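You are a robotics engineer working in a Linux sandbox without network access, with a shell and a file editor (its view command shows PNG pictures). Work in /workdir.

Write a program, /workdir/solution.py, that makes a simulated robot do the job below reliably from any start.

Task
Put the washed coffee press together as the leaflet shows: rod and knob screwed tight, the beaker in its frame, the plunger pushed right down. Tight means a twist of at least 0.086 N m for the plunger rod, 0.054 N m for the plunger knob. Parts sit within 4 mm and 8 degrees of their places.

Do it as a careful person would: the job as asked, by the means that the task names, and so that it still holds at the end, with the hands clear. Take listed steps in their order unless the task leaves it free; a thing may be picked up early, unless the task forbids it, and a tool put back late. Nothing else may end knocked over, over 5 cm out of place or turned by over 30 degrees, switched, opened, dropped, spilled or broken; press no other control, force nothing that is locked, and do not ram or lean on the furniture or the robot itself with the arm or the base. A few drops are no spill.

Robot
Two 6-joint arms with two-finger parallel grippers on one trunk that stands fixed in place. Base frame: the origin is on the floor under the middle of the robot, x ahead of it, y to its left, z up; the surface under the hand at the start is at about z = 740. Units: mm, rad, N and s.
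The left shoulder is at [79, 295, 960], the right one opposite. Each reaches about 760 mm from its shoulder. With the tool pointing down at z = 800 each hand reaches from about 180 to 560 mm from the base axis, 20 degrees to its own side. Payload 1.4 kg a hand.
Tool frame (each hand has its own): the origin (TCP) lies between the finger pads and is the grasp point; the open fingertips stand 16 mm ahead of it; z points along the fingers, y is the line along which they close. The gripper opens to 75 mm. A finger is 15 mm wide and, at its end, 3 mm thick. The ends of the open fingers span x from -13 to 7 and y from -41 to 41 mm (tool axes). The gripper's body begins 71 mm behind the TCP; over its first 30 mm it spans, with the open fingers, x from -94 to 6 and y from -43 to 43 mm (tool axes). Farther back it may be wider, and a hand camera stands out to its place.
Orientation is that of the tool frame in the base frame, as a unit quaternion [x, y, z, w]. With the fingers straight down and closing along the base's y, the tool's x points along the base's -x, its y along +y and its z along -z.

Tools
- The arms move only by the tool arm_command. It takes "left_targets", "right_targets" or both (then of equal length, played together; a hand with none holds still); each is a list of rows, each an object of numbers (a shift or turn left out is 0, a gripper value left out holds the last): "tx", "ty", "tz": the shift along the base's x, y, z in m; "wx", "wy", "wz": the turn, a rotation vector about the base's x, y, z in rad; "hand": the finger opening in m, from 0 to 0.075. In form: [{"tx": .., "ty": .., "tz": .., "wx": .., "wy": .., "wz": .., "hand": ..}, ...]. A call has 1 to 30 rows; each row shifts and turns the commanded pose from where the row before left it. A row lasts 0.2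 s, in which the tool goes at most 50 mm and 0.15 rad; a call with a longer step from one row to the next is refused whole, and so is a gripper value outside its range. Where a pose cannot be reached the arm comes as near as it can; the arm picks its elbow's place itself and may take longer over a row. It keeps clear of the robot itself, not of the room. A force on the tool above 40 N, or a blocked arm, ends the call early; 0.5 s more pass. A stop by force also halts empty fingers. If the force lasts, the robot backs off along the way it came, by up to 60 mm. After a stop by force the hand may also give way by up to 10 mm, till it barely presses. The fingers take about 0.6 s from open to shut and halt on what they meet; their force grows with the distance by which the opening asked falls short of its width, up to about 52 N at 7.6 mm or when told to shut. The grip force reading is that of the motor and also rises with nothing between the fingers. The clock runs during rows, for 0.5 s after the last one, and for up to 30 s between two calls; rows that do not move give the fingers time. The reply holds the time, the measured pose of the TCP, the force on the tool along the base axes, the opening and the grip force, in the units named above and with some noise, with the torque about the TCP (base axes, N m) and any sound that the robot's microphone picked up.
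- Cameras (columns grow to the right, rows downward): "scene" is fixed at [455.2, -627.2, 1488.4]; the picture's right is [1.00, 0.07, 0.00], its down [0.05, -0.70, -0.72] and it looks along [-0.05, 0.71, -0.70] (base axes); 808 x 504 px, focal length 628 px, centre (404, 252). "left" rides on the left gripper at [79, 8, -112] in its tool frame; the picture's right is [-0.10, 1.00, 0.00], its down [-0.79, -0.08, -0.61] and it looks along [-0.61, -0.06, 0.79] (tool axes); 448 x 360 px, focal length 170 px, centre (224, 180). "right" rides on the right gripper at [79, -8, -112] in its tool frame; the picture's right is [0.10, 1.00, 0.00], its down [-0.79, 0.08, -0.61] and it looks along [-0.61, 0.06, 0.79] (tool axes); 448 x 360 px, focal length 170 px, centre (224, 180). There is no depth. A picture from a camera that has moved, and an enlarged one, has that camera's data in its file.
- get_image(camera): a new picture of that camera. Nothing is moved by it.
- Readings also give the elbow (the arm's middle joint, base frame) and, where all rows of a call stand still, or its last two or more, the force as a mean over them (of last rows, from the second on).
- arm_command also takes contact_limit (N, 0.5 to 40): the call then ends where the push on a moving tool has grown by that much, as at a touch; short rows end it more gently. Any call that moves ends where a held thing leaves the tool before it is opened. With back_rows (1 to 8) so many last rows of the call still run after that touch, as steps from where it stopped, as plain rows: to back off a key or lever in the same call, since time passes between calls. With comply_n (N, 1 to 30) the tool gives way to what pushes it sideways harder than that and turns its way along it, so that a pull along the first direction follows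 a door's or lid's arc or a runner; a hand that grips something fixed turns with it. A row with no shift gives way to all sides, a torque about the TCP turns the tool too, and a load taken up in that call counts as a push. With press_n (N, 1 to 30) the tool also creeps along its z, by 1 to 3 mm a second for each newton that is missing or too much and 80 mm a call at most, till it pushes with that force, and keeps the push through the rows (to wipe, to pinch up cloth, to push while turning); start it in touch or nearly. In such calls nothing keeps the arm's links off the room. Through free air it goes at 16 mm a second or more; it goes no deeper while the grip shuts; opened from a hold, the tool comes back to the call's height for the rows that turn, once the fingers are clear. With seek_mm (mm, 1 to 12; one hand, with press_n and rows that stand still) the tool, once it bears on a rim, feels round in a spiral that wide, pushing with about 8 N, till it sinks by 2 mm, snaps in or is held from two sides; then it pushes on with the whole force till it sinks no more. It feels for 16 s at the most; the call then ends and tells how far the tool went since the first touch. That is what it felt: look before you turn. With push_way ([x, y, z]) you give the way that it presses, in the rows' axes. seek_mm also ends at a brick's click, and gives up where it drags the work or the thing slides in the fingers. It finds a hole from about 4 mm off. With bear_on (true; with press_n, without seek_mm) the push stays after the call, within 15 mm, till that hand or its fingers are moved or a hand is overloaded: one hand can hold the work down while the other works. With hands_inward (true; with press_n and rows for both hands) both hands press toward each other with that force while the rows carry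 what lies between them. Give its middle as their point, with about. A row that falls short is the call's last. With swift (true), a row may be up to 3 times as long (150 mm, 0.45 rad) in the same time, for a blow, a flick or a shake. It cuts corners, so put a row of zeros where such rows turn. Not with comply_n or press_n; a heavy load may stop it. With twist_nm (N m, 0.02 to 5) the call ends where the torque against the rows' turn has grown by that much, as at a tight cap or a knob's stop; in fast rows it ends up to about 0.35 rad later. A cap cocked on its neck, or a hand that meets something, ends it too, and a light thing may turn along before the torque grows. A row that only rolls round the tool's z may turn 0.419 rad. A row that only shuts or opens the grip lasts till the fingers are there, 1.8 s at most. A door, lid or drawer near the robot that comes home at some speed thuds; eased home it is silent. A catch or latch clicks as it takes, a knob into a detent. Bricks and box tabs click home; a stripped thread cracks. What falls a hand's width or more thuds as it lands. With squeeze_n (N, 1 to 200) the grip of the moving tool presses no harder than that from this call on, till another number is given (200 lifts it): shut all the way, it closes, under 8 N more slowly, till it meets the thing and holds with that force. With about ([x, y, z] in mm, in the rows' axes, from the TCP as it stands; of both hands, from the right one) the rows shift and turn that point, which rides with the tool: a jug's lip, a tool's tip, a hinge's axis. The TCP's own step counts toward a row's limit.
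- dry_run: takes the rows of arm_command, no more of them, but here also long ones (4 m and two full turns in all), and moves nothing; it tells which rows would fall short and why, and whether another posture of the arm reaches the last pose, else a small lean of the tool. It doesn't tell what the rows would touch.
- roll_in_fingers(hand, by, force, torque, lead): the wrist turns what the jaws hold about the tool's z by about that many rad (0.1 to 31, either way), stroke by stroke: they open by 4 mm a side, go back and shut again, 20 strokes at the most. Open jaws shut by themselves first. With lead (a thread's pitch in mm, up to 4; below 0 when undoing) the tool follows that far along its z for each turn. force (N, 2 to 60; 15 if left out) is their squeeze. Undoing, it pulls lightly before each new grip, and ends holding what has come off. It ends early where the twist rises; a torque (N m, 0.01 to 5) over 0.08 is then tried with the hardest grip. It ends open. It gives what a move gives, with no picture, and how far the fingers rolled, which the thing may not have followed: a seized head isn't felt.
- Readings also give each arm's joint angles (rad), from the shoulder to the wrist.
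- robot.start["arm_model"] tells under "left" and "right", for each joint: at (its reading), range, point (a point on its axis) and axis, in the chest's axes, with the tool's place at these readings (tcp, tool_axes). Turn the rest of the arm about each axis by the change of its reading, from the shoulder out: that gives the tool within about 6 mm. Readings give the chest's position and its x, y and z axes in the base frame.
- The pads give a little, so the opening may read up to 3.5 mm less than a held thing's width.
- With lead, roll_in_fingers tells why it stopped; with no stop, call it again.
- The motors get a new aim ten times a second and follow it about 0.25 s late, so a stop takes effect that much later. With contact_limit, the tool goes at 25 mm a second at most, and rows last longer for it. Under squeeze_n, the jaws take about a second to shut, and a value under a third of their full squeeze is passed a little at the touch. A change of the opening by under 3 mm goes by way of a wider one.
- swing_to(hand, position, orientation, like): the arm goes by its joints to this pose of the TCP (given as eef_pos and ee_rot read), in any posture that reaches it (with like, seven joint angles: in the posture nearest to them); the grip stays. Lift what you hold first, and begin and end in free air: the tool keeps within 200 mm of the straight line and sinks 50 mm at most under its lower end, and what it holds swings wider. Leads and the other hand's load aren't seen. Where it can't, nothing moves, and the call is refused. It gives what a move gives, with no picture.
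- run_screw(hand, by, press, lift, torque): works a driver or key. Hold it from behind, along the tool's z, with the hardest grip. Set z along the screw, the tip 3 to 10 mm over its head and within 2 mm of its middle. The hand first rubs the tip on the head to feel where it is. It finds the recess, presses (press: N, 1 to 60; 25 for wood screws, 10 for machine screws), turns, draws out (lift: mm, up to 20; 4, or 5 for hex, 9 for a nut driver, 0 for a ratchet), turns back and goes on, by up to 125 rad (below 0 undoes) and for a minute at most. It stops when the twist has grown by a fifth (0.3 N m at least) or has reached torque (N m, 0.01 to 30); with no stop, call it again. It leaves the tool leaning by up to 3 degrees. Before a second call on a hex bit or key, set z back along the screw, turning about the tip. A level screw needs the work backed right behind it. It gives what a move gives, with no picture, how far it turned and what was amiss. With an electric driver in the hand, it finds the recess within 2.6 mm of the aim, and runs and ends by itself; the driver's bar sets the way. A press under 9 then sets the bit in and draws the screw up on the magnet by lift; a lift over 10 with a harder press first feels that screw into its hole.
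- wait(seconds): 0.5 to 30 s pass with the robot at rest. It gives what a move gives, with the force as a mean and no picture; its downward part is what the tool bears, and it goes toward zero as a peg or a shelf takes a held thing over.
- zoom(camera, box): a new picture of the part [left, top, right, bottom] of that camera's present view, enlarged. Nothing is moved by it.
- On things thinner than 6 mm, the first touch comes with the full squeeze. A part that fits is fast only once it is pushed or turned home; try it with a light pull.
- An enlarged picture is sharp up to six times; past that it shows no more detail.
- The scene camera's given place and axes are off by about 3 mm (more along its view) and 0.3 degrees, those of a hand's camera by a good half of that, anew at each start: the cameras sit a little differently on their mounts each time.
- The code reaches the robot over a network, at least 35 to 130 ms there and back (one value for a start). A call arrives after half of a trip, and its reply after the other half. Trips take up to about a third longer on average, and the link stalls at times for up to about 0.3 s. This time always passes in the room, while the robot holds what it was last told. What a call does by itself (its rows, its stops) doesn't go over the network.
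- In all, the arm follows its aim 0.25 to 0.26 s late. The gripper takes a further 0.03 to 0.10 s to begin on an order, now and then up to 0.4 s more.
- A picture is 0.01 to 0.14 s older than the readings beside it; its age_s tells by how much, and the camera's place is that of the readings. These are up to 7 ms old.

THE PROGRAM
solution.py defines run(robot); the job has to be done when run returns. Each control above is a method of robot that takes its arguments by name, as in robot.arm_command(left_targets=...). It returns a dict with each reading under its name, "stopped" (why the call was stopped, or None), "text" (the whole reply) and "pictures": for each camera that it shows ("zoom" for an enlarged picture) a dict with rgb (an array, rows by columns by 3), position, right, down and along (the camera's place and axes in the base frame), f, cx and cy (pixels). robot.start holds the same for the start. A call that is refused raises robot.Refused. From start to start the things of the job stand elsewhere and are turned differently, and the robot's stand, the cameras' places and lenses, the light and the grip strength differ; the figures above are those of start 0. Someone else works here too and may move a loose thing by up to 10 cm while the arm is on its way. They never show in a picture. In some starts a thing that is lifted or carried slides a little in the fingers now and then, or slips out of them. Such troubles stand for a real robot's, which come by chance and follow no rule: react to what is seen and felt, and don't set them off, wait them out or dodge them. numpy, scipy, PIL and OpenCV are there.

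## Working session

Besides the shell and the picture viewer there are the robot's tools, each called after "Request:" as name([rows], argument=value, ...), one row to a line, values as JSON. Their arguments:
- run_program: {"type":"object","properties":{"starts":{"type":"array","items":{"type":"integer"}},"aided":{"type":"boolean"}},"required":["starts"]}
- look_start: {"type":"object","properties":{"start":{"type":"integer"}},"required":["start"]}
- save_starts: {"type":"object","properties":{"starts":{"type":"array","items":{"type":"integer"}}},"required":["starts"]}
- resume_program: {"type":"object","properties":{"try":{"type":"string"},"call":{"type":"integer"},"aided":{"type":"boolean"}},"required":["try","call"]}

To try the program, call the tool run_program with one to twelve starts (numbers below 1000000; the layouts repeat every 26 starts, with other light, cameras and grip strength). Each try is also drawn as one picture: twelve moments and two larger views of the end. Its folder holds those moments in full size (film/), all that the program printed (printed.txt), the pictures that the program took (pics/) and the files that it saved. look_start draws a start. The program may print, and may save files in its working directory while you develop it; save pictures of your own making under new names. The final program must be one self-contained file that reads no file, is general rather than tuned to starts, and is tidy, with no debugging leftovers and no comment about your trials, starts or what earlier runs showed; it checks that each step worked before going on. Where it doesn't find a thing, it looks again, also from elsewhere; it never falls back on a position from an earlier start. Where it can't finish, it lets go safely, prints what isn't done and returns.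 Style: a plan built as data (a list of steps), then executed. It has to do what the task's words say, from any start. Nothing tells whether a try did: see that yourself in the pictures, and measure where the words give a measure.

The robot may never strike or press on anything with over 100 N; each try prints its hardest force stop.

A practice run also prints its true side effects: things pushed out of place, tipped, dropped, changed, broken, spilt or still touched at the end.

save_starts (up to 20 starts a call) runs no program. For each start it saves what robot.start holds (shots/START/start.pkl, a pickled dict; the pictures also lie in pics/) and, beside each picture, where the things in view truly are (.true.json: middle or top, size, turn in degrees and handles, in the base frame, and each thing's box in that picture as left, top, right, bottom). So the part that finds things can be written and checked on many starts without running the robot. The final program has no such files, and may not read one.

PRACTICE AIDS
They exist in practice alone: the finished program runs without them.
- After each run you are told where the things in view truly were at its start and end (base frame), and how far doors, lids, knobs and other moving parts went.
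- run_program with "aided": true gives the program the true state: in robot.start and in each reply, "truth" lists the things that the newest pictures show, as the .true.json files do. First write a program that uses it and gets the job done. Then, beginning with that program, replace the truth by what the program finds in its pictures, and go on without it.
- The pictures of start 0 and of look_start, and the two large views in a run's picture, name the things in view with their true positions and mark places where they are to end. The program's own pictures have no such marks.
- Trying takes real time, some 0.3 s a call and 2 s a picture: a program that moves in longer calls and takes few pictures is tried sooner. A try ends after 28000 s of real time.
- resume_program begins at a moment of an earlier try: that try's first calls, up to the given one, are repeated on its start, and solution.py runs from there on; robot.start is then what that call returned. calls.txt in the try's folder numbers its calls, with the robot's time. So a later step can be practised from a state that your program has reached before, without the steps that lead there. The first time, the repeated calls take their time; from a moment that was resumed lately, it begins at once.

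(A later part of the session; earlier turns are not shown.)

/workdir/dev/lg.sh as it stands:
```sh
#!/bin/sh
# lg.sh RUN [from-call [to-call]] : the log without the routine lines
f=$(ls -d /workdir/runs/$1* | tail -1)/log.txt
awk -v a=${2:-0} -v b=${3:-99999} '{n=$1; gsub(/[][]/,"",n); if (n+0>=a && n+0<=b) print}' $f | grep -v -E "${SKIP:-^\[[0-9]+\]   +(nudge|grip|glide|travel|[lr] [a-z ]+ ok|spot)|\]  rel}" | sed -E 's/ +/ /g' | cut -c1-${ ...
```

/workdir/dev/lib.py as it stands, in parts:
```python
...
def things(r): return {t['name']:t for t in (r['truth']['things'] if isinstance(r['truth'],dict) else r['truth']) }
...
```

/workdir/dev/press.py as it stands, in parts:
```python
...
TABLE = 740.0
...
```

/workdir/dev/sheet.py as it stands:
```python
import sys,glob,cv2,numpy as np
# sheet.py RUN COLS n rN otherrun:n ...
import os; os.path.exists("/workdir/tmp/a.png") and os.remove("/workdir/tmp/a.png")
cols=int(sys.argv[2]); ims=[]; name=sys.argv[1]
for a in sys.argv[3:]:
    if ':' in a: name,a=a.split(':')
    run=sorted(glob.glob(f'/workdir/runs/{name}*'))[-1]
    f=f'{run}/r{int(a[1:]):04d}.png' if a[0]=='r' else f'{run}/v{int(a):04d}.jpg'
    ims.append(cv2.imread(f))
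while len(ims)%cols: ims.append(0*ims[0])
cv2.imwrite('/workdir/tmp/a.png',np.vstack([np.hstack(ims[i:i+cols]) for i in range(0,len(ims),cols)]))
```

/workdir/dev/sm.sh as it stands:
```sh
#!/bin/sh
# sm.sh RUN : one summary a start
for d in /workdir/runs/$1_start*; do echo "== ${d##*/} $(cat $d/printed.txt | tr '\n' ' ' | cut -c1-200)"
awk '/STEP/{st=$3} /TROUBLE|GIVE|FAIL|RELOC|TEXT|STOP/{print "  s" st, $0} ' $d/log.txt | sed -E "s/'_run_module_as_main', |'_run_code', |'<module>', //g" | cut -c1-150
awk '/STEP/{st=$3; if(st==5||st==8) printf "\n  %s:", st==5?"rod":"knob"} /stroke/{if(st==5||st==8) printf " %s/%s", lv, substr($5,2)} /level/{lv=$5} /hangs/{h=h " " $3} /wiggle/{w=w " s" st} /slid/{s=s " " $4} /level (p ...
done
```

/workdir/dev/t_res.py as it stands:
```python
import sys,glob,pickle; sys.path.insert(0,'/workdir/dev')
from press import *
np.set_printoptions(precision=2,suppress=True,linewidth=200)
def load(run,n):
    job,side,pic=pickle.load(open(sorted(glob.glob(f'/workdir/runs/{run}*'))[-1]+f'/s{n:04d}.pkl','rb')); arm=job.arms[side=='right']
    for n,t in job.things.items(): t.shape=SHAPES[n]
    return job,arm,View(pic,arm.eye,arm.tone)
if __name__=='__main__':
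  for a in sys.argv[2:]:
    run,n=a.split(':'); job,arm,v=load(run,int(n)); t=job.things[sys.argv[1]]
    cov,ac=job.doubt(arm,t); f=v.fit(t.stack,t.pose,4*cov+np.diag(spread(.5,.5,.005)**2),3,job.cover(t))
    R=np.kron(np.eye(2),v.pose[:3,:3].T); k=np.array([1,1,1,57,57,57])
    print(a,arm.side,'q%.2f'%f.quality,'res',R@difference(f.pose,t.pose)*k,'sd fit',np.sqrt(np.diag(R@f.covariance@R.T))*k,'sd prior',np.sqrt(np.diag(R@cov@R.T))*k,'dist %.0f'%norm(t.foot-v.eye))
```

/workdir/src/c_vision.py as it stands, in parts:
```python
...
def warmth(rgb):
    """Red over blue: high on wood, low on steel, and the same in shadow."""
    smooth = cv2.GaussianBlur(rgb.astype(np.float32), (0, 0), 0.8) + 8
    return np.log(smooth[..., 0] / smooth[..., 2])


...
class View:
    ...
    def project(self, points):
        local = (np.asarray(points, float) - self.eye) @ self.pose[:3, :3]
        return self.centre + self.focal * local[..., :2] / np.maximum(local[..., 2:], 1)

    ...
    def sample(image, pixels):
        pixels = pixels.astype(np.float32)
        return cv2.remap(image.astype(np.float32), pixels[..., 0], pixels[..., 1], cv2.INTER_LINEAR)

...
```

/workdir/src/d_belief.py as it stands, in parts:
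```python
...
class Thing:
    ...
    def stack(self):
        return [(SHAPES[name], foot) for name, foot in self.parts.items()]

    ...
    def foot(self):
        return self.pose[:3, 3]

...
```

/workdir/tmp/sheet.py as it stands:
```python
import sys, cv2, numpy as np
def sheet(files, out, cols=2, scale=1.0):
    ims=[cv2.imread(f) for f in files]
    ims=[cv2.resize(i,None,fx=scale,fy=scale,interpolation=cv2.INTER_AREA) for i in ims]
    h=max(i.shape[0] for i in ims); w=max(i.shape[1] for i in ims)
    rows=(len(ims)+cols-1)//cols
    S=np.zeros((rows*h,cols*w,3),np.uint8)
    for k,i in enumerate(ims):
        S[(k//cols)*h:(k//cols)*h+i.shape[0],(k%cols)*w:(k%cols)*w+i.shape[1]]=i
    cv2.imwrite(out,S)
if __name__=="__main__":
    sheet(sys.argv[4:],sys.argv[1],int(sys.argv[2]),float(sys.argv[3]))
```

Request:
run_program(starts=[27,28,30,31,32,35,36,37])

```text
start 27: the program ran to its end; ended at 1997 s after 768 calls; force stops 0; side effects: press cross on the floor; press mesh on the floor; press spiral on the floor; press rod on the floor; picture: runs/034_start27/film.png
truly, at the start (base frame, mm): cross plate middle [303.0, 5.0, 749.0], turned 61.0 degrees; mesh disc middle [422.0, 92.0, 759.0], turned -83.0 degrees; spring plate middle [516.0, 103.0, 760.0], turned -83.0 degrees; press lid middle [408.0, -59.0, 759.0], turned -107.0 degrees; glass beaker middle [474.0, -204.0, 799.0], turned 8.0 degrees; press frame middle [516.0, -47.0, 793.0], turned 87.0 degrees; plunger rod middle [596.0, 112.0, 822.0], turned -173.0 degrees; plunger knob middle [331.0, -159.0, 752.0], turned -51.0 degrees; drying board middle [501.0, 101.0, 749.0], turned -83.0 degrees; tea towel middle [436.0, -407.0, 757.0]; pizza box lid flap middle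 [485.0, 377.0, 741.0], turned to 0.0 degrees (shut 90.0, open 0.0); pizza box right lid wing middle [376.0, 487.0, 741.0], turned to 0.0 degrees (shut 90.0, open 0.0)
truly, at the end (base frame, mm): cross plate middle [334.0, 39.0, 27.0], turned 91.0 degrees; mesh disc middle [329.0, 38.0, 29.0], turned -92.0 degrees; spring plate middle [331.0, 37.0, 28.0], turned -90.0 degrees; press lid middle [408.0, -59.0, 759.0], turned -107.0 degrees; glass beaker middle [474.0, -204.0, 799.0], turned 8.0 degrees; press frame middle [516.0, -47.0, 793.0], turned 87.0 degrees; plunger rod middle [405.0, 53.0, 15.0], turned -102.0 degrees; plunger knob middle [331.0, -159.0, 752.0], turned -51.0 degrees; tea towel middle [436.0, -407.0, 757.0]; pizza box right lid wing middle [376.0, 487.0, 741.0], turned to 0.0 degrees (shut 90.0, open 0.0); pizza box lid flap middle [485.0, 377.0, 741.0], turned to 0.0 degrees (shut 90.0, open 0.0); pizza box lid middle [485.0, 491.0, 741.0], turned to 0.0 degrees (shut 90.0, open 0.0); drying board middle [501.0, 101.0, 749.0], turned -83.0 degrees; pizza box right back ear middle [368.0, 610.0, 741.0], turned to 0.0 degrees (shut 90.0, open 0.0)
truly, parts that move: pizza box lid flap turns from 90 (shut) to 0 (open) degrees: 0 at the start, 0 to 0 on the way, 0 at the end; pizza box right lid wing turns from 90 (shut) to 0 (open) degrees: 0 at the start, 0 to 0 on the way, 0 at the end; pizza box lid turns from 90 (shut) to 0 (open) degrees: 0 at the start, 0 to 0 on the way, 0 at the end; pizza box right back ear turns from 90 (shut) to 0 (open) degrees: 0 at the start, 0 to 0 on the way, 0 at the end; pizza box left lid wing turns from 90 (shut) to 0 (open) degrees: 0 at the start, 0 to 0 on the way, 0 at the end
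[767] step 5 the rod is not seen on its thread

start 28: the program ran to its end; ended at 1242 s after 629 calls; force stops 0; side effects: none; picture: runs/034_start28/film.png
truly, at the start (base frame, mm): cross plate middle [309.0, -168.0, 749.0], turned 162.0 degrees; mesh disc middle [347.0, -23.0, 759.0], turned -76.0 degrees; spring plate middle [439.0, 0.0, 760.0], turned -76.0 degrees; press lid middle [329.0, -351.0, 759.0], turned -73.0 degrees; glass beaker middle [460.0, -315.0, 799.0], turned 28.0 degrees; press frame middle [509.0, -183.0, 793.0], turned 178.0 degrees; plunger rod middle [517.0, 20.0, 822.0], turned -166.0 degrees; plunger knob middle [384.0, -118.0, 752.0], turned -70.0 degrees; drying board middle [425.0, -4.0, 749.0], turned -76.0 degrees; pizza box lid flap middle [435.0, 228.0, 741.0], turned to 0.0 degrees (shut 90.0, open 0.0); pizza box right lid wing middle [326.0, 338.0, 741.0], turned to 0.0 degrees (shut 90.0, open 0.0); tea towel middle [387.0, -557.0, 757.0]; pizza box lid middle [435.0, 341.0, 741.0], turned to 0.0 degrees (shut 90.0, open 0.0); leaflet middle [738.0, -155.0, 873.0], turned -83.0 degrees
truly, at the end (base frame, mm): cross plate middle [527.0, -172.0, 758.0], turned 150.0 degrees; mesh disc middle [527.0, -173.0, 752.0], turned -88.0 degrees; spring plate middle [527.0, -173.0, 754.0], turned -49.0 degrees; press lid middle [527.0, -172.0, 871.0], turned 121.0 degrees; glass beaker middle [527.0, -172.0, 805.0], turned 89.0 degrees; press frame middle [506.0, -178.0, 793.0], turned -162.0 degrees; plunger rod middle [527.0, -172.0, 830.0], turned 125.0 degrees; plunger knob middle [527.0, -172.0, 909.0], turned 92.0 degrees; pizza box right lid wing middle [326.0, 338.0, 741.0], turned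 to 0.0 degrees (shut 90.0, open 0.0); pizza box lid middle [435.0, 341.0, 741.0], turned to 0.0 degrees (shut 90.0, open 0.0); pizza box lid flap middle [435.0, 228.0, 741.0], turned to 0.0 degrees (shut 90.0, open 0.0); pizza box right back ear middle [317.0, 460.0, 741.0], turned to 0.0 degrees (shut 90.0, open 0.0); pizza box back wall middle [435.0, 459.0, 741.0], turned to -0.0 degrees (shut 90.0, open 0.0); pizza box left lid wing middle [544.0, 338.0, 741.0], turned to 0.0 degrees (shut 90.0, open 0.0); tea towel middle [387.0, -557.0, 757.0]; pizza box left back ear middle [553.0, 460.0, 741.0], turned to 0.0 degrees (shut 90.0, open 0.0)
truly, parts that move: pizza box lid flap turns from 90 (shut) to 0 (open) degrees: 0 at the start, 0 to 0 on the way, 0 at the end; pizza box right lid wing turns from 90 (shut) to 0 (open) degrees: 0 at the start, 0 to 0 on the way, 0 at the end; pizza box lid turns from 90 (shut) to 0 (open) degrees: 0 at the start, 0 to 0 on the way, 0 at the end; pizza box left lid wing turns from 90 (shut) to 0 (open) degrees: 0 at the start, 0 to 0 on the way, 0 at the end; pizza box right back ear turns from 90 (shut) to 0 (open) degrees: 0 at the start, 0 to 0 on the way, 0 at the end; pizza box back wall turns from 90 (shut) to 0 (open) degrees: -0 at the start, -0 to -0 on the way, -0 at the end; pizza box right side turns from 90 (shut) to 0 (open) degrees: 0 at the start, 0 to 0 on the way, 0 at the end; pizza box left back ear turns from 90 (shut) to 0 (open) degrees: 0 at the start, 0 to 0 on the way, 0 at the end

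start 30: the program ran to its end; ended at 1332 s after 718 calls; force stops 0; side effects: none; picture: runs/034_start30/film.png
truly, at the start (base frame, mm): cross plate middle [367.0, -20.0, 749.0], turned -124.0 degrees; mesh disc middle [320.0, 136.0, 759.0], turned -90.0 degrees; spring plate middle [415.0, 135.0, 760.0], turned -90.0 degrees; press lid middle [350.0, -143.0, 759.0], turned -55.0 degrees; glass beaker middle [491.0, -142.0, 799.0], turned 106.0 degrees; press frame middle [513.0, 12.0, 793.0], turned 31.0 degrees; plunger rod middle [495.0, 134.0, 822.0], turned 180.0 degrees; plunger knob middle [397.0, -231.0, 752.0], turned -162.0 degrees; drying board middle [400.0, 135.0, 749.0], turned -90.0 degrees; pizza box lid flap middle [435.0, 377.0, 741.0], turned to 0.0 degrees (shut 90.0, open 0.0); tea towel middle [386.0, -407.0, 757.0]; pizza box right lid wing middle [326.0, 487.0, 741.0], turned to 0.0 degrees (shut 90.0, open 0.0); pizza box lid middle [435.0, 491.0, 741.0], turned to 0.0 degrees (shut 90.0, open 0.0)
truly, at the end (base frame, mm): cross plate middle [478.0, -148.0, 752.0], turned -67.0 degrees; mesh disc middle [478.0, -148.0, 746.0], turned -93.0 degrees; spring plate middle [478.0, -147.0, 748.0], turned -67.0 degrees; press lid middle [478.0, -149.0, 865.0], turned 90.0 degrees; glass beaker middle [478.0, -148.0, 799.0], turned 84.0 degrees; press frame middle [496.0, -7.0, 793.0], turned 52.0 degrees; plunger rod middle [478.0, -148.0, 824.0], turned -176.0 degrees; plunger knob middle [478.0, -148.0, 903.0], turned 43.0 degrees; tea towel middle [386.0, -407.0, 757.0]; pizza box lid flap middle [435.0, 377.0, 741.0], turned to 0.0 degrees (shut 90.0, open 0.0); drying board middle [400.0, 135.0,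 749.0], turned -90.0 degrees; pizza box right lid wing middle [326.0, 487.0, 741.0], turned to 0.0 degrees (shut 90.0, open 0.0); pizza box lid middle [435.0, 491.0, 741.0], turned to 0.0 degrees (shut 90.0, open 0.0); pizza box left lid wing middle [544.0, 487.0, 741.0], turned to 0.0 degrees (shut 90.0, open 0.0); pizza box right back ear middle [318.0, 610.0, 741.0], turned to 0.0 degrees (shut 90.0, open 0.0); pizza box back wall middle [435.0, 609.0, 741.0], turned to -0.0 degrees (shut 90.0, open 0.0)
truly, parts that move: pizza box lid flap turns from 90 (shut) to 0 (open) degrees: 0 at the start, 0 to 0 on the way, 0 at the end; pizza box right lid wing turns from 90 (shut) to 0 (open) degrees: 0 at the start, 0 to 0 on the way, 0 at the end; pizza box lid turns from 90 (shut) to 0 (open) degrees: 0 at the start, 0 to 0 on the way, 0 at the end; pizza box left lid wing turns from 90 (shut) to 0 (open) degrees: 0 at the start, 0 to 0 on the way, 0 at the end; pizza box right back ear turns from 90 (shut) to 0 (open) degrees: 0 at the start, 0 to 0 on the way, 0 at the end; pizza box back wall turns from 90 (shut) to 0 (open) degrees: -0 at the start, -0 to -0 on the way, -0 at the end
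[706] step 10 lost sight of the beaker

start 31: the program ran to its end; ended at 1332 s after 663 calls; force stops 0; side effects: none; picture: runs/034_start31/film.png
truly, at the start (base frame, mm): cross plate middle [378.0, -125.0, 749.0], turned -112.0 degrees; mesh disc middle [351.0, 108.0, 759.0], turned -97.0 degrees; spring plate middle [445.0, 96.0, 760.0], turned -97.0 degrees; press lid middle [550.0, -265.0, 759.0], turned -90.0 degrees; glass beaker middle [425.0, -286.0, 799.0], turned -107.0 degrees; press frame middle [501.0, -120.0, 793.0], turned -109.0 degrees; plunger rod middle [525.0, 85.0, 822.0], turned 173.0 degrees; plunger knob middle [282.0, -234.0, 752.0], turned -18.0 degrees; drying board middle [431.0, 97.0, 749.0], turned -97.0 degrees; pizza box lid flap middle [435.0, 277.0, 741.0], turned to 0.0 degrees (shut 90.0, open 0.0); pizza box right lid wing middle [326.0, 387.0, 741.0], turned to 0.0 degrees (shut 90.0, open 0.0); tea towel middle [386.0, -507.0, 757.0]
truly, at the end (base frame, mm): cross plate middle [497.0, -90.0, 758.0], turned -172.0 degrees; mesh disc middle [497.0, -90.0, 752.0], turned -154.0 degrees; spring plate middle [497.0, -90.0, 754.0], turned -160.0 degrees; press lid middle [498.0, -90.0, 871.0], turned 121.0 degrees; glass beaker middle [497.0, -90.0, 805.0], turned -114.0 degrees; press frame middle [499.0, -113.0, 793.0], turned -87.0 degrees; plunger rod middle [497.0, -90.0, 830.0], turned 94.0 degrees; plunger knob middle [497.0, -90.0, 909.0], turned 152.0 degrees; pizza box right lid wing middle [326.0, 387.0, 741.0], turned to 0.0 degrees (shut 90.0, open 0.0); pizza box lid flap middle [435.0, 277.0, 741.0], turned to 0.0 degrees (shut 90.0, open 0.0); pizza box lid middle [435.0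, 391.0, 741.0], turned to 0.0 degrees (shut 90.0, open 0.0); tea towel middle [386.0, -507.0, 757.0]; pizza box right back ear middle [317.0, 510.0, 741.0], turned to 0.0 degrees (shut 90.0, open 0.0); drying board middle [431.0, 97.0, 749.0], turned -97.0 degrees; pizza box back wall middle [435.0, 509.0, 741.0], turned to -0.0 degrees (shut 90.0, open 0.0); pizza box left lid wing middle [544.0, 387.0, 741.0], turned to 0.0 degrees (shut 90.0, open 0.0)
truly, parts that move: pizza box lid flap turns from 90 (shut) to 0 (open) degrees: 0 at the start, 0 to 0 on the way, 0 at the end; pizza box right lid wing turns from 90 (shut) to 0 (open) degrees: 0 at the start, 0 to 0 on the way, 0 at the end; pizza box lid turns from 90 (shut) to 0 (open) degrees: 0 at the start, 0 to 0 on the way, 0 at the end; pizza box left lid wing turns from 90 (shut) to 0 (open) degrees: 0 at the start, 0 to 0 on the way, 0 at the end; pizza box right back ear turns from 90 (shut) to 0 (open) degrees: 0 at the start, 0 to 0 on the way, 0 at the end; pizza box back wall turns from 90 (shut) to 0 (open) degrees: -0 at the start, -0 to -0 on the way, -0 at the end; pizza box right side turns from 90 (shut) to 0 (open) degrees: 0 at the start, 0 to 0 on the way, 0 at the end; pizza box left back ear turns from 90 (shut) to 0 (open) degrees: 0 at the start, 0 to 0 on the way, 0 at the end

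start 32: the program ran to its end; ended at 1283 s after 666 calls; force stops 0; side effects: none; picture: runs/034_start32/film.png
truly, at the start (base frame, mm): cross plate middle [387.0, -87.0, 749.0], turned -26.0 degrees; mesh disc middle [342.0, 64.0, 759.0], turned -84.0 degrees; spring plate middle [436.0, 74.0, 760.0], turned -84.0 degrees; press lid middle [346.0, -229.0, 759.0], turned 143.0 degrees; glass beaker middle [492.0, -310.0, 799.0], turned 55.0 degrees; press frame middle [485.0, -119.0, 793.0], turned -88.0 degrees; plunger rod middle [516.0, 81.0, 822.0], turned -174.0 degrees; plunger knob middle [344.0, -322.0, 752.0], turned 110.0 degrees; drying board middle [421.0, 72.0, 749.0], turned -84.0 degrees; pizza box lid flap middle [435.0, 228.0, 741.0], turned to 0.0 degrees (shut 90.0, open 0.0); pizza box right lid wing middle [326.0, 338.0, 741.0], turned to 0.0 degrees (shut 90.0, open 0.0); pizza box lid middle [435.0, 341.0, 741.0], turned to 0.0 degrees (shut 90.0, open 0.0)
truly, at the end (base frame, mm): cross plate middle [462.0, -69.0, 758.0], turned -56.0 degrees; mesh disc middle [462.0, -69.0, 752.0], turned -65.0 degrees; spring plate middle [462.0, -68.0, 754.0], turned -141.0 degrees; press lid middle [461.0, -69.0, 871.0], turned -54.0 degrees; glass beaker middle [461.0, -69.0, 805.0], turned 72.0 degrees; press frame middle [472.0, -87.0, 793.0], turned -59.0 degrees; plunger rod middle [462.0, -69.0, 830.0], turned 135.0 degrees; plunger knob middle [462.0, -69.0, 909.0], turned -43.0 degrees; pizza box right lid wing middle [326.0, 338.0, 741.0], turned to 0.0 degrees (shut 90.0, open 0.0); pizza box lid middle [435.0, 341.0, 741.0], turned to 0.0 degrees (shut 90.0, open 0.0); pizza box right back ear middle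 [317.0, 460.0, 741.0], turned to 0.0 degrees (shut 90.0, open 0.0); pizza box lid flap middle [435.0, 228.0, 741.0], turned to 0.0 degrees (shut 90.0, open 0.0); pizza box back wall middle [435.0, 459.0, 741.0], turned to -0.0 degrees (shut 90.0, open 0.0); tea towel middle [387.0, -557.0, 757.0]; pizza box left lid wing middle [544.0, 338.0, 741.0], turned to 0.0 degrees (shut 90.0, open 0.0); drying board middle [421.0, 72.0, 749.0], turned -84.0 degrees
truly, parts that move: pizza box lid flap turns from 90 (shut) to 0 (open) degrees: 0 at the start, 0 to 0 on the way, 0 at the end; pizza box right lid wing turns from 90 (shut) to 0 (open) degrees: 0 at the start, 0 to 0 on the way, 0 at the end; pizza box lid turns from 90 (shut) to 0 (open) degrees: 0 at the start, 0 to 0 on the way, 0 at the end; pizza box left lid wing turns from 90 (shut) to 0 (open) degrees: 0 at the start, 0 to 0 on the way, 0 at the end; pizza box right back ear turns from 90 (shut) to 0 (open) degrees: 0 at the start, 0 to 0 on the way, 0 at the end; pizza box back wall turns from 90 (shut) to 0 (open) degrees: -0 at the start, -0 to -0 on the way, -0 at the end; pizza box right side turns from 90 (shut) to 0 (open) degrees: 0 at the start, 0 to 0 on the way, 0 at the end; pizza box left back ear turns from 90 (shut) to 0 (open) degrees: 0 at the start, 0 to 0 on the way, 0 at the end

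start 35: the program ran to its end; ended at 1191 s after 602 calls; force stops 0; side effects: none; picture: runs/034_start35/film.png
truly, at the start (base frame, mm): cross plate middle [497.0, -71.0, 749.0], turned -103.0 degrees; mesh disc middle [356.0, 34.0, 759.0], turned -81.0 degrees; spring plate middle [450.0, 49.0, 760.0], turned -81.0 degrees; press lid middle [381.0, -90.0, 759.0], turned -64.0 degrees; glass beaker middle [309.0, -273.0, 799.0], turned -98.0 degrees; press frame middle [462.0, -249.0, 793.0], turned 116.0 degrees; plunger rod middle [529.0, 61.0, 822.0], turned -171.0 degrees; plunger knob middle [408.0, -371.0, 752.0], turned 105.0 degrees; drying board middle [435.0, 47.0, 749.0], turned -81.0 degrees; pizza box lid flap middle [435.0, 227.0, 741.0], turned to 0.0 degrees (shut 90.0, open 0.0); pizza box right lid wing middle [326.0, 337.0, 741.0], turned to 0.0 degrees (shut 90.0, open 0.0); tea towel middle [386.0, -557.0, 757.0]; pizza box lid middle [435.0, 341.0, 741.0], turned to 0.0 degrees (shut 90.0, open 0.0)
truly, at the end (base frame, mm): cross plate middle [469.0, -262.0, 758.0], turned 158.0 degrees; mesh disc middle [469.0, -263.0, 752.0], turned 175.0 degrees; spring plate middle [468.0, -263.0, 754.0], turned -178.0 degrees; press lid middle [469.0, -263.0, 871.0], turned 62.0 degrees; glass beaker middle [469.0, -263.0, 805.0], turned -92.0 degrees; press frame middle [459.0, -244.0, 793.0], turned 118.0 degrees; plunger rod middle [469.0, -262.0, 830.0], turned 29.0 degrees; plunger knob middle [469.0, -262.0, 909.0], turned -73.0 degrees; pizza box right lid wing middle [326.0, 337.0, 741.0], turned to 0.0 degrees (shut 90.0, open 0.0); pizza box lid middle [435.0, 341.0, 741.0], turned to 0.0 degrees (shut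 90.0, open 0.0); pizza box lid flap middle [435.0, 227.0, 741.0], turned to 0.0 degrees (shut 90.0, open 0.0); pizza box right back ear middle [317.0, 460.0, 741.0], turned to 0.0 degrees (shut 90.0, open 0.0); pizza box back wall middle [435.0, 459.0, 741.0], turned to -0.0 degrees (shut 90.0, open 0.0); pizza box left lid wing middle [544.0, 337.0, 741.0], turned to 0.0 degrees (shut 90.0, open 0.0); tea towel middle [386.0, -557.0, 757.0]; drying board middle [435.0, 47.0, 749.0], turned -81.0 degrees
truly, parts that move: pizza box lid flap turns from 90 (shut) to 0 (open) degrees: 0 at the start, 0 to 0 on the way, 0 at the end; pizza box right lid wing turns from 90 (shut) to 0 (open) degrees: 0 at the start, 0 to 0 on the way, 0 at the end; pizza box lid turns from 90 (shut) to 0 (open) degrees: 0 at the start, 0 to 0 on the way, 0 at the end; pizza box left lid wing turns from 90 (shut) to 0 (open) degrees: 0 at the start, 0 to 0 on the way, 0 at the end; pizza box right back ear turns from 90 (shut) to 0 (open) degrees: 0 at the start, 0 to 0 on the way, 0 at the end; pizza box back wall turns from 90 (shut) to 0 (open) degrees: -0 at the start, -0 to -0 on the way, -0 at the end; pizza box right side turns from 90 (shut) to 0 (open) degrees: 0 at the start, 0 to 0 on the way, 0 at the end; pizza box left back ear turns from 90 (shut) to 0 (open) degrees: 0 at the start, 0 to 0 on the way, 0 at the end

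start 36: the program ran to its end; ended at 1106 s after 533 calls; force stops 0; side effects: none; picture: runs/034_start36/film.png
truly, at the start (base frame, mm): cross plate middle [556.0, 246.0, 749.0], turned 25.0 degrees; mesh disc middle [425.0, 117.0, 759.0], turned -94.0 degrees; spring plate middle [520.0, 110.0, 760.0], turned -94.0 degrees; press lid middle [425.0, -80.0, 759.0], turned 85.0 degrees; glass beaker middle [538.0, -145.0, 799.0], turned -66.0 degrees; press frame middle [556.0, -24.0, 793.0], turned -19.0 degrees; plunger rod middle [599.0, 104.0, 822.0], turned 176.0 degrees; plunger knob middle [383.0, -177.0, 752.0], turned 96.0 degrees; tea towel middle [486.0, -407.0, 757.0]; drying board middle [505.0, 111.0, 749.0], turned -94.0 degrees; pizza box lid flap middle [535.0, 377.0, 741.0], turned to 0.0 degrees (shut 90.0, open 0.0); pizza box right lid wing middle [426.0, 487.0, 741.0], turned to 0.0 degrees (shut 90.0, open 0.0)
truly, at the end (base frame, mm): cross plate middle [521.0, -22.0, 758.0], turned 42.0 degrees; mesh disc middle [520.0, -22.0, 752.0], turned -41.0 degrees; spring plate middle [520.0, -23.0, 754.0], turned -70.0 degrees; press lid middle [521.0, -22.0, 871.0], turned -88.0 degrees; glass beaker middle [521.0, -23.0, 805.0], turned -52.0 degrees; press frame middle [544.0, -23.0, 793.0], turned 0.0 degrees; plunger rod middle [521.0, -22.0, 830.0], turned -160.0 degrees; plunger knob middle [521.0, -22.0, 909.0], turned -82.0 degrees; tea towel middle [486.0, -407.0, 757.0]; pizza box right lid wing middle [426.0, 487.0, 741.0], turned to 0.0 degrees (shut 90.0, open 0.0); pizza box lid flap middle [535.0, 377.0, 741.0], turned to 0.0 degrees (shut 90.0, open 0.0); drying board middle [505.0, 111.0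, 749.0], turned -94.0 degrees; pizza box lid middle [535.0, 491.0, 741.0], turned to 0.0 degrees (shut 90.0, open 0.0); pizza box right back ear middle [418.0, 610.0, 741.0], turned to 0.0 degrees (shut 90.0, open 0.0)
truly, parts that move: pizza box lid flap turns from 90 (shut) to 0 (open) degrees: 0 at the start, 0 to 0 on the way, 0 at the end; pizza box right lid wing turns from 90 (shut) to 0 (open) degrees: 0 at the start, 0 to 0 on the way, 0 at the end; pizza box lid turns from 90 (shut) to 0 (open) degrees: 0 at the start, 0 to 0 on the way, 0 at the end; pizza box right back ear turns from 90 (shut) to 0 (open) degrees: 0 at the start, 0 to 0 on the way, 0 at the end; pizza box left lid wing turns from 90 (shut) to 0 (open) degrees: 0 at the start, 0 to 0 on the way, 0 at the end; pizza box back wall turns from 90 (shut) to 0 (open) degrees: -0 at the start, -0 to -0 on the way, -0 at the end

start 37: the program ran to its end; ended at 1082 s after 550 calls; force stops 0; side effects: none; picture: runs/034_start37/film.png
truly, at the start (base frame, mm): cross plate middle [402.0, 51.0, 749.0], turned -89.0 degrees; mesh disc middle [321.0, 215.0, 759.0], turned -107.0 degrees; spring plate middle [411.0, 188.0, 760.0], turned -107.0 degrees; press lid middle [364.0, -47.0, 759.0], turned 75.0 degrees; glass beaker middle [521.0, -210.0, 799.0], turned -159.0 degrees; press frame middle [525.0, -49.0, 793.0], turned 145.0 degrees; plunger rod middle [488.0, 164.0, 822.0], turned 163.0 degrees; plunger knob middle [419.0, -154.0, 752.0], turned 74.0 degrees; tea towel middle [387.0, -407.0, 757.0]; drying board middle [397.0, 192.0, 749.0], turned -107.0 degrees; pizza box lid flap middle [435.0, 378.0, 741.0], turned to 0.0 degrees (shut 90.0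, open 0.0); pizza box right lid wing middle [326.0, 488.0, 741.0], turned to 0.0 degrees (shut 90.0, open 0.0); yellow napkin middle [627.0, -411.0, 755.0]; pizza box lid middle [435.0, 491.0, 741.0], turned to 0.0 degrees (shut 90.0, open 0.0)
truly, at the end (base frame, mm): cross plate middle [537.0, -58.0, 758.0], turned -92.0 degrees; mesh disc middle [536.0, -57.0, 752.0], turned -159.0 degrees; spring plate middle [536.0, -57.0, 754.0], turned -143.0 degrees; press lid middle [536.0, -57.0, 871.0], turned -102.0 degrees; glass beaker middle [537.0, -57.0, 805.0], turned -137.0 degrees; press frame middle [517.0, -47.0, 793.0], turned 153.0 degrees; plunger rod middle [537.0, -58.0, 830.0], turned 102.0 degrees; plunger knob middle [537.0, -58.0, 909.0], turned -138.0 degrees; tea towel middle [387.0, -407.0, 757.0]; drying board middle [397.0, 192.0, 749.0], turned -107.0 degrees; pizza box lid flap middle [435.0, 378.0, 741.0], turned to 0.0 degrees (shut 90.0, open 0.0); pizza box right lid wing middle [326.0, 488.0, 741.0], turned to 0.0 degrees (shut 90.0, open 0.0); pizza box lid middle [435.0, 491.0, 741.0], turned to 0.0 degrees (shut 90.0, open 0.0); pizza box right back ear middle [317.0, 610.0, 741.0], turned to 0.0 degrees (shut 90.0, open 0.0); pizza box left lid wing middle [544.0, 488.0, 741.0], turned to 0.0 degrees (shut 90.0, open 0.0); pizza box back wall middle [435.0, 609.0, 741.0], turned to -0.0 degrees (shut 90.0, open 0.0)
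truly, parts that move: pizza box lid flap turns from 90 (shut) to 0 (open) degrees: 0 at the start, 0 to 0 on the way, 0 at the end; pizza box right lid wing turns from 90 (shut) to 0 (open) degrees: 0 at the start, 0 to 0 on the way, 0 at the end; pizza box lid turns from 90 (shut) to 0 (open) degrees: 0 at the start, 0 to 0 on the way, 0 at the end; pizza box right back ear turns from 90 (shut) to 0 (open) degrees: 0 at the start, 0 to 0 on the way, 0 at the end; pizza box left lid wing turns from 90 (shut) to 0 (open) degrees: 0 at the start, 0 to 0 on the way, 0 at the end; pizza box back wall turns from 90 (shut) to 0 (open) degrees: -0 at the start, -0 to -0 on the way, -0 at the end
```

```bash
cd /workdir; dev/sm.sh 034 | cut -c1-330
```

```text
== 034_start27 [767] step 5 the rod is not seen on its thread 
  s5 [226] TROUBLE the rod is not seen on its thread ['tighten']
  s5 [317] TROUBLE the rod is not seen on its thread ['tighten']
  s5 [408] TROUBLE the rod is not seen on its thread ['tighten']
  s5 [499] TROUBLE the rod is not seen on its thread ['tighten']
  s5 [590] TROUBLE the rod is not seen on its thread ['tighten']
  s5 [681] TROUBLE the rod is not seen on its thread ['tighten']
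  s5 [767] GIVE UP the rod is not seen on its thread
  rod: 11.9/.06 11.5/.10 11.1/.07 10.7/.05 10.2/.10 9.7/.10 9.2/.09 8.7/.08 8.3/.07
  hangs True | wiggle | slid | levels 2.8 3.1
== 034_start28 
  rod: 13.1/.06 12.7/.09 12.2/.06 11.7/.04 11.2/.08 10.8/.06 10.3/.03 9.8/.07 9.3/.07 8.8/.08 8.3/.07 7.8/.21 8.6/.12 7.0/.14 7.1/.28 7.6/.21
  knob: 151.5/.18 151.2/.18 151.1/.11 150.9/.18 150.7/.19 150.4/.19 150.2/.17 149.9/.17 149.7/.16 149.4/.15 149.2/.16 149.0/.17 148.7/.13 148.6/.18 148.2/.11 148.1/.17 147.8/.24 147.5/.35 147.9/.35
  hangs True True | wiggle | slid slide 48.0 2.3 8.3 | levels 1.9 3.4 14.5 12.3 2.0 4.2
== 034_start30 [706] step 10 lost sight of the beaker 
  s10 [567] TROUBLE could not line the beaker up ['stack', 'insert', 'dip', 'align']
  s10 [599] TROUBLE lost sight of the frame ['stack', 'insert', 'dip', 'align', 'watch']
  s10 [623] TROUBLE lost sight of the beaker ['stack', 'insert', 'dip', 'align', 'watch']
  s10 [647] TROUBLE lost sight of the beaker ['stack', 'insert', 'dip', 'align', 'watch']
  s10 [671] TROUBLE lost sight of the beaker ['stack', 'insert', 'dip', 'align', 'watch']
  s10 [695] TROUBLE lost sight of the beaker ['stack', 'insert', 'dip', 'align', 'watch']
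  s10 [706] GIVE UP lost sight of the beaker
  s10 [706] TROUBLE no way to bring the beaker to its place ['give_up', 'set_down', 'carry']
  rod: 12.6/.10 12.5/.09 12.1/.10 11.7/.09 11.3/.09 10.8/.09 10.4/.07 9.5/.10 9.3/.12 8.9/.10 8.4/.12 7.9/.20 6.9/.29
  knob: 150.8/.05 150.1/.07 149.9/.07 149.3/.06 148.8/.04 148.7/.05 148.2/.03 147.9/.05 147.5/.03 147.1/.05 146.6/.08 146.3/.36 146.6/.29
  hangs True True | wiggle s9 | slid slide 47.7 3.3 | levels 1.4 3.3 13.0 1.5
== 034_start31 
  s1 [74] RELOCATE cross plate
  rod: 13.1/.08 13.1/.10 12.7/.11 12.3/.05 11.4/.08 10.8/.08 10.2/.09 9.7/.10 9.2/.07 8.8/.11 8.3/.11 7.8/.17 7.7/.19 7.6/.18 6.5/.17 7.2/.23 7.4/.14 6.5/.16 7.1/.21 7.3/.25
  knob: 151.3/.05 151.0/.01 150.7/.04 150.4/.07 150.1/.08 149.8/.05 149.5/.06 149.1/.04 148.6/.03 148.2/.04 147.8/.08 147.4/.26 146.8/.16
  hangs True True | wiggle s9 | slid slide 50.2 1.6 4.8 | levels 2.6 3.3 11.9 0.5 7.1
== 034_start32 
  s6 [305] RELOCATE lid
  s10 [521] RELOCATE beaker
  s10 [522] TROUBLE the beaker is not where it was ['stack', 'insert', 'present', 'pick', 'relocate']
  s10 [613] TROUBLE lost sight of the frame ['stack', 'insert', 'dip', 'align', 'watch']
  rod: 13.0/.08 12.9/.10 12.7/.09 12.2/.12 11.7/.05 11.3/.07 10.8/.07 10.2/.08 9.6/.06 9.0/.06 8.6/.03 8.1/.10 7.8/.19 7.7/.18 7.1/.20 7.3/.13 6.5/.23 6.5/.16 7.1/.20 6.9/.24
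  knob: 151.6/.11 151.1/.10 150.7/.08 150.3/.09 150.0/.10 149.6/.13 149.3/.09 148.9/.11 148.5/.12 148.1/.10 147.6/.10 147.3/.34 146.9/.31
  hangs True True | wiggle s9 s10 | slid slide 48.7 -0.8 8.3 | levels 2.6 3.2 11.9 0.8 6.1
== 034_start35 
  rod: 13.2/.05 13.0/.04 12.6/.04 12.2/.04 11.7/.03 11.2/.00 10.7/.00 10.2/.03 9.7/.03 9.2/.03 8.7/.03 8.3/.19 8.0/.13 7.2/.06 6.4/.17 7.1/.14 6.8/.21 6.2/.12 6.6/.18 6.2/.16
  knob: 150.9/.06 150.4/.05 150.0/.01 149.8/.03 149.3/.05 148.9/.01 148.6/.03 148.2/.02 147.8/.04 147.5/.02 147.3/.03 146.7/.25 146.7/.28
  hangs True True | wiggle s9 | slid slide 49.1 1.6 9.6 | levels 2.0 3.3 13.3 1.1 5.6
== 034_start36 
  rod: 13.3/.06 13.0/.08 12.6/.09 12.2/.01 11.7/.10 11.2/.07 10.7/.09 10.2/.09 9.7/.10 9.1/.09 8.6/.06 8.1/.18 7.3/.20 6.6/.12 7.2/.19 6.9/.18 6.5/.15 7.0/.20 7.0/.20
  knob: 150.9/.05 150.7/.02 150.4/.09 150.1/.05 149.6/.11 149.3/.08 148.8/.09 148.6/.08 148.2/.06 147.7/.06 147.3/.11 146.9/.34 146.5/.30
  hangs True True | wiggle s9 | slid slide 48.0 1.9 7.3 | levels 2.5 3.3 11.5 3.0 2.7 4.3
== 034_start37 
  rod: 13.6/.09 13.7/.04 13.4/.08 13.0/.02 12.5/0.02 12.0/.08 11.5/.07 11.0/.06 10.5/.08 10.0/.05 9.5/.09 9.0/.22 8.6/.18 7.1/.19
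  knob: 150.6/.05 150.3/.07 150.2/.07 149.8/.09 149.6/.06 149.4/.08 148.9/.05 148.5/.08 148.1/.11 147.8/.05 147.3/.04 146.9/.31 146.4/.34
  hangs True True | wiggle | slid slide 48.5 -0.4 7.5 | levels 1.8 3.2 12.5 1.6 5.6
```

```bash
cd /workdir; SKIP='nudge|spot' W=200 dev/lg.sh 034_start27 205 232; python3 dev/sheet.py 034_start27 3 206 213 219 225 226 236 2>&1 | tail -1
```

```text
[205] grip l 24 -> 23.9
[207] l cross ok q0.57 n349 s0.8 sd2.7 [-0.2 0.7 0. ]
[207] l rod ok q0.53 n100 s2.4 sd0.9 [-0.5 0.4 -0.5]
[207] level rod True 9.2 [280.7 22.3]
[208] grip l 0 -> 4.7
[210] stroke 3.0 twist 0.09
[211] grip l 24 -> 23.7
[213] l cross ok q0.58 n352 s0.7 sd2.7 [0.1 0.1 0. ]
[213] l rod ok q0.54 n100 s1.7 sd0.9 [-0.5 0.3 -0.5]
[213] level rod True 8.7 [280.5 22.6]
[214] grip l 0 -> 4.7
[216] stroke 3.0 twist 0.08
[217] grip l 24 -> 23.7
[219] l cross ok q0.58 n348 s0.7 sd2.7 [ 0.5 -0.2 0. ]
[219] l rod ok q0.56 n100 s1.6 sd0.9 [-0.3 0.2 -0.4]
[219] level rod True 8.3 [280.7 22.5]
[220] grip l 0 -> 4.7
[222] stroke 3.0 twist 0.07
[223] grip l 24 -> 23.4
[225] l cross NO q0.12 n371 s-1.0 sd2.7 
[225] l rod NO q0.11 n99 s-1.0 sd2.7 
[225] level rod False 8.3 [280.7 22.5]
[226] l cross NO q0.13 n379 s-1.0 sd3.4 
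[226] l rod NO q0.11 n102 s-1.0 sd3.4 
[226] level rod False 8.3 [280.7 22.5]
[226] TROUBLE the rod is not seen on its thread ['_run_module_as_main', '_run_code', '<module>', 'tighten']
[226] RECOVER
[228] grip l 41.4 -> 41.7
[229] glide l miss [ 0.2 -0.4 0.4 -0.2 -0.1 0. ]
[230] glide l miss [-0. -1.1 -0. -0.2 -0.1 -0.1]
[231] glide l miss [-0.3 -0.5 0.8 -0.2 -0.2 -0.1]
ValueError: all the input arrays must have same number of dimensions, but the array at index 0 has 1 dimension(s) and the array at index 1 has 3 dimension(s)
```

```bash
cd /workdir; ls runs/034_start27/v02[23]*; python3 dev/sheet.py 034_start27 3 213 219 225 226 235 239 2>&1 | tail -1; SKIP='nudge|spot| [lr] [a-z ]+ (ok|NO)' W=200 dev/lg.sh 034_start27 140 175; grep -E "^\[[0-9]+\] (STEP [12]|grasp)" runs/034_start27/log.txt; sed -n 218,226p runs/034_start27/calls.txt; ls runs/034_start27/film
```

```text
runs/034_start27/v0225.jpg
runs/034_start27/v0226.jpg
runs/034_start27/v0236.jpg
runs/034_start27/v0237.jpg
ValueError: all the input arrays must have same number of dimensions, but the array at index 0 has 3 dimension(s) and the array at index 1 has 1 dimension(s)
[142] rel [-2.9 -0.6 28.6] lean [-0.1 -0.5]
[143] glide l miss [-1.9 1.1 -1.7 0.1 0.1 0.1]
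[145] rel [ 4.2 -4.5 10. ] lean [0. 0.]
[153] rel [ 3. -3.9 9.6] lean [-0. -0.1]
[153] aligned 9.6
[158] stroke 1.5 twist 0.10
[159] glide l miss [ 1.3 -1.7 2.6 -0.5 -0.4 -0. ]
[160] hangs True [-0.3 -0.5 12.4]
[163] grip l 24 -> 23.5
[164] glide l miss [-1.1 1.1 -1.4 0.3 0.3 0.1]
[164] STEP 5 screw the rod tight t 388.8 00:19:13
[166] travel l [283.7 18.8 922.9] miss [-1.8 -0.5 -0.1 0. 0.2 -0.3]
[167] grip l 24 -> 23.5
[168] level rod True 12.3 [284.3 17.8]
[169] glide l miss [-0.5 0.4 -0.2 0.1 0.1 0. ]
[171] level rod True 11.9 [283.4 18.4]
[172] grip l 0 -> 4.6
[174] stroke 3.0 twist 0.06
[175] grip l 24 -> 23.8
[45] STEP 1 stand the cross plate within reach of both hands t 180.0 00:14:46
[45] STEP 2 lay the mesh disc on the cross plate t 180.0 00:14:46
[45] grasp mesh disc left tilt 0.26 [-30.3  40.3 100.2  24.7  -2.2  -8.4]
[81] grasp spring plate left tilt 0.40 [-25.1  49.8  83.3  26.4 -10.3 -25.4]
[121] grasp rod left tilt 0.55 [-19.6  50.6  58.3  39.6  -0.   -0. ]
218 501.6 s arm_command
219 501.7 s zoom
220 503.8 s arm_command
221 507.6 s arm_command
222 508.6 s arm_command
223 509.6 s arm_command
224 514.1 s arm_command
225 514.2 s zoom
226 515.8 s zoom
00_0s.png
01_64s.png
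02_131s.png
03_195s.png
04_313s.png
05_439s.png
06_687s.png
07_955s.png
08_1182s.png
09_1384s.png
10_1707s.png
11_1997s.png
```

```bash
cd /workdir; python3 dev/sheet.py 034_start27 3 213 219 225 226 236 237
```

```text
(no output)
```

View /workdir/tmp/a.png

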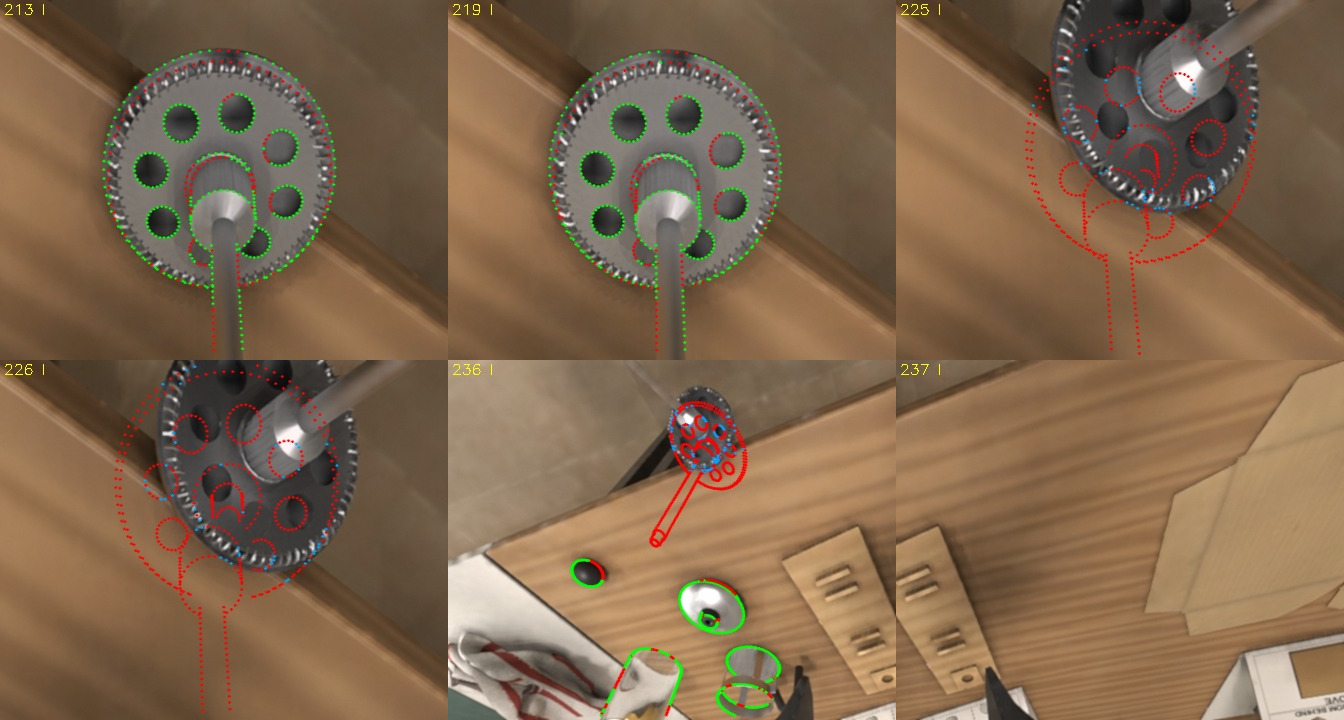

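View /workdir/runs/034_start27/film/05_439s.png

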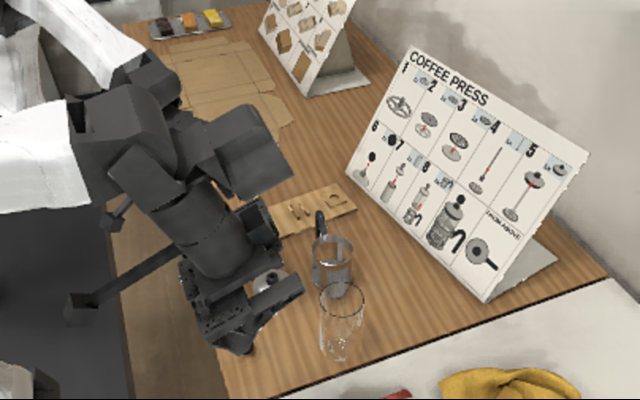

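```bash
cd /workdir; cat > dev/t_edge.py <<'E'
from t_res import *
import os
ims=[]
for run in sorted(glob.glob('/workdir/runs/03[34]_start*')):
    name=os.path.basename(run); ns=sorted(int(os.path.basename(f)[1:5]) for f in glob.glob(run+'/s0*.pkl'))[:4]
    xs,ys=np.arange(150,600,2.),np.arange(-350,350,2.); G=np.stack(np.broadcast_arrays(xs[::-1,None],ys[None,::-1],TABLE),-1)
    acc=np.zeros(G.shape[:2]+(3,)); 
    for n in ns:
        job,arm,v=load(name,n); px=v.project(G); ins=v.sample(v.inside,px)>.99
        w=v.sample(warmth(v.rgb),px)-arm.tone[0]
        acc[ins]=np.clip(128+w[ins]*400,0,255)[:,None]
    im=acc.astype(np.uint8); cv2.putText(im,name[9:],(3,14),0,.5,(0,255,255)); ims.append(im)
cv2.imwrite('/workdir/tmp/a.png',np.vstack([np.hstack(ims[i:i+4]) for i in range(0,16,4)]))
E
cd dev; python3 t_edge.py; python3 - <<'E'
from t_res import *
for run in sorted(glob.glob('/workdir/runs/03[34]_start*')):
    o=[]
    for i in range(2,10):
        try: job,_,n=pickle.load(open(f'{run}/step{i}.pkl','rb'))
        except: break
        o.append(job.things['cross plate'].foot[:2].round().astype(int))
    print(run[-11:],o[0],*np.diff(o,axis=0))
E
```

```text
/033_start0 [371 -36] [-5  0] [-2 -2] [-5  7] [-10   2] [-1 -1] [-3 -7] [-1 -3]
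033_start12 [316 -53] [-3  3] [-3  2] [2 6] [0 6] [4 2] [-2  6] [-6 -1]
/033_start2 [ 290 -115] [-5 -4] [-3 -1] [1 4] [-11   3] [-2 -2] [-5 -5] [ 6 -5]
/033_start3 [359  11] [-4  3] [-2  0] [-8  7] [22  0] [4 1] [-3 -6] [ 8 -6]
/033_start5 [297 -67] [-4 -1] [-1  2] [-5  3] [2 0] [ 1 -1] [-4 -4] [3 4]
/033_start6 [315 -60] [-3 -1] [-2  0] [ 0 10] [-11  -2] [1 2] [-7 -8] [12 -8]
/033_start7 [346  68] [-4  1] [-2  2] [-4  2] [-4 -8] [-1 -1] [-7  2] [ 0 -5]
/033_start8 [413  13] [-4  3] [-3  0] [-6  0] [1 2] [ 1 -2] [-5  4] [ 0 -2]
034_start27 [299   4] [-5  4] [-3  3] [-7  7]
034_start28 [ 291 -123] [-7 -4] [-4 -3] [-1  0] [-20  19] [-3 -3] [-3 -6] [-14  33]
034_start30 [363 -14] [-6  2] [-2  0] [-6  2] [-3 -7] [ 1 -2] [-3 -7] [16  4]
034_start31 [299 -66] [0 2] [-3  4] [-2  5] [  2 -42] [-1  1] [-4 -9] [16  4]
034_start32 [316 -58] [-5 -5] [-3  1] [3 2] [-16   5] [ 3 -4] [-10  -4] [  8 -10]
034_start35 [ 315 -116] [-7 -5] [-4 -3] [-3 -1] [-4 24] [1 0] [-7 -6] [ 6 -3]
034_start36 [395   2] [0 6] [-2  2] [-10   0] [32  5] [1 2] [-6 -7] [ 4 -5]
034_start37 [330  46] [-5  0] [-1  3] [-4  0] [ 8 -1] [ 2 -4] [ 1 -4] [14 -3]
```

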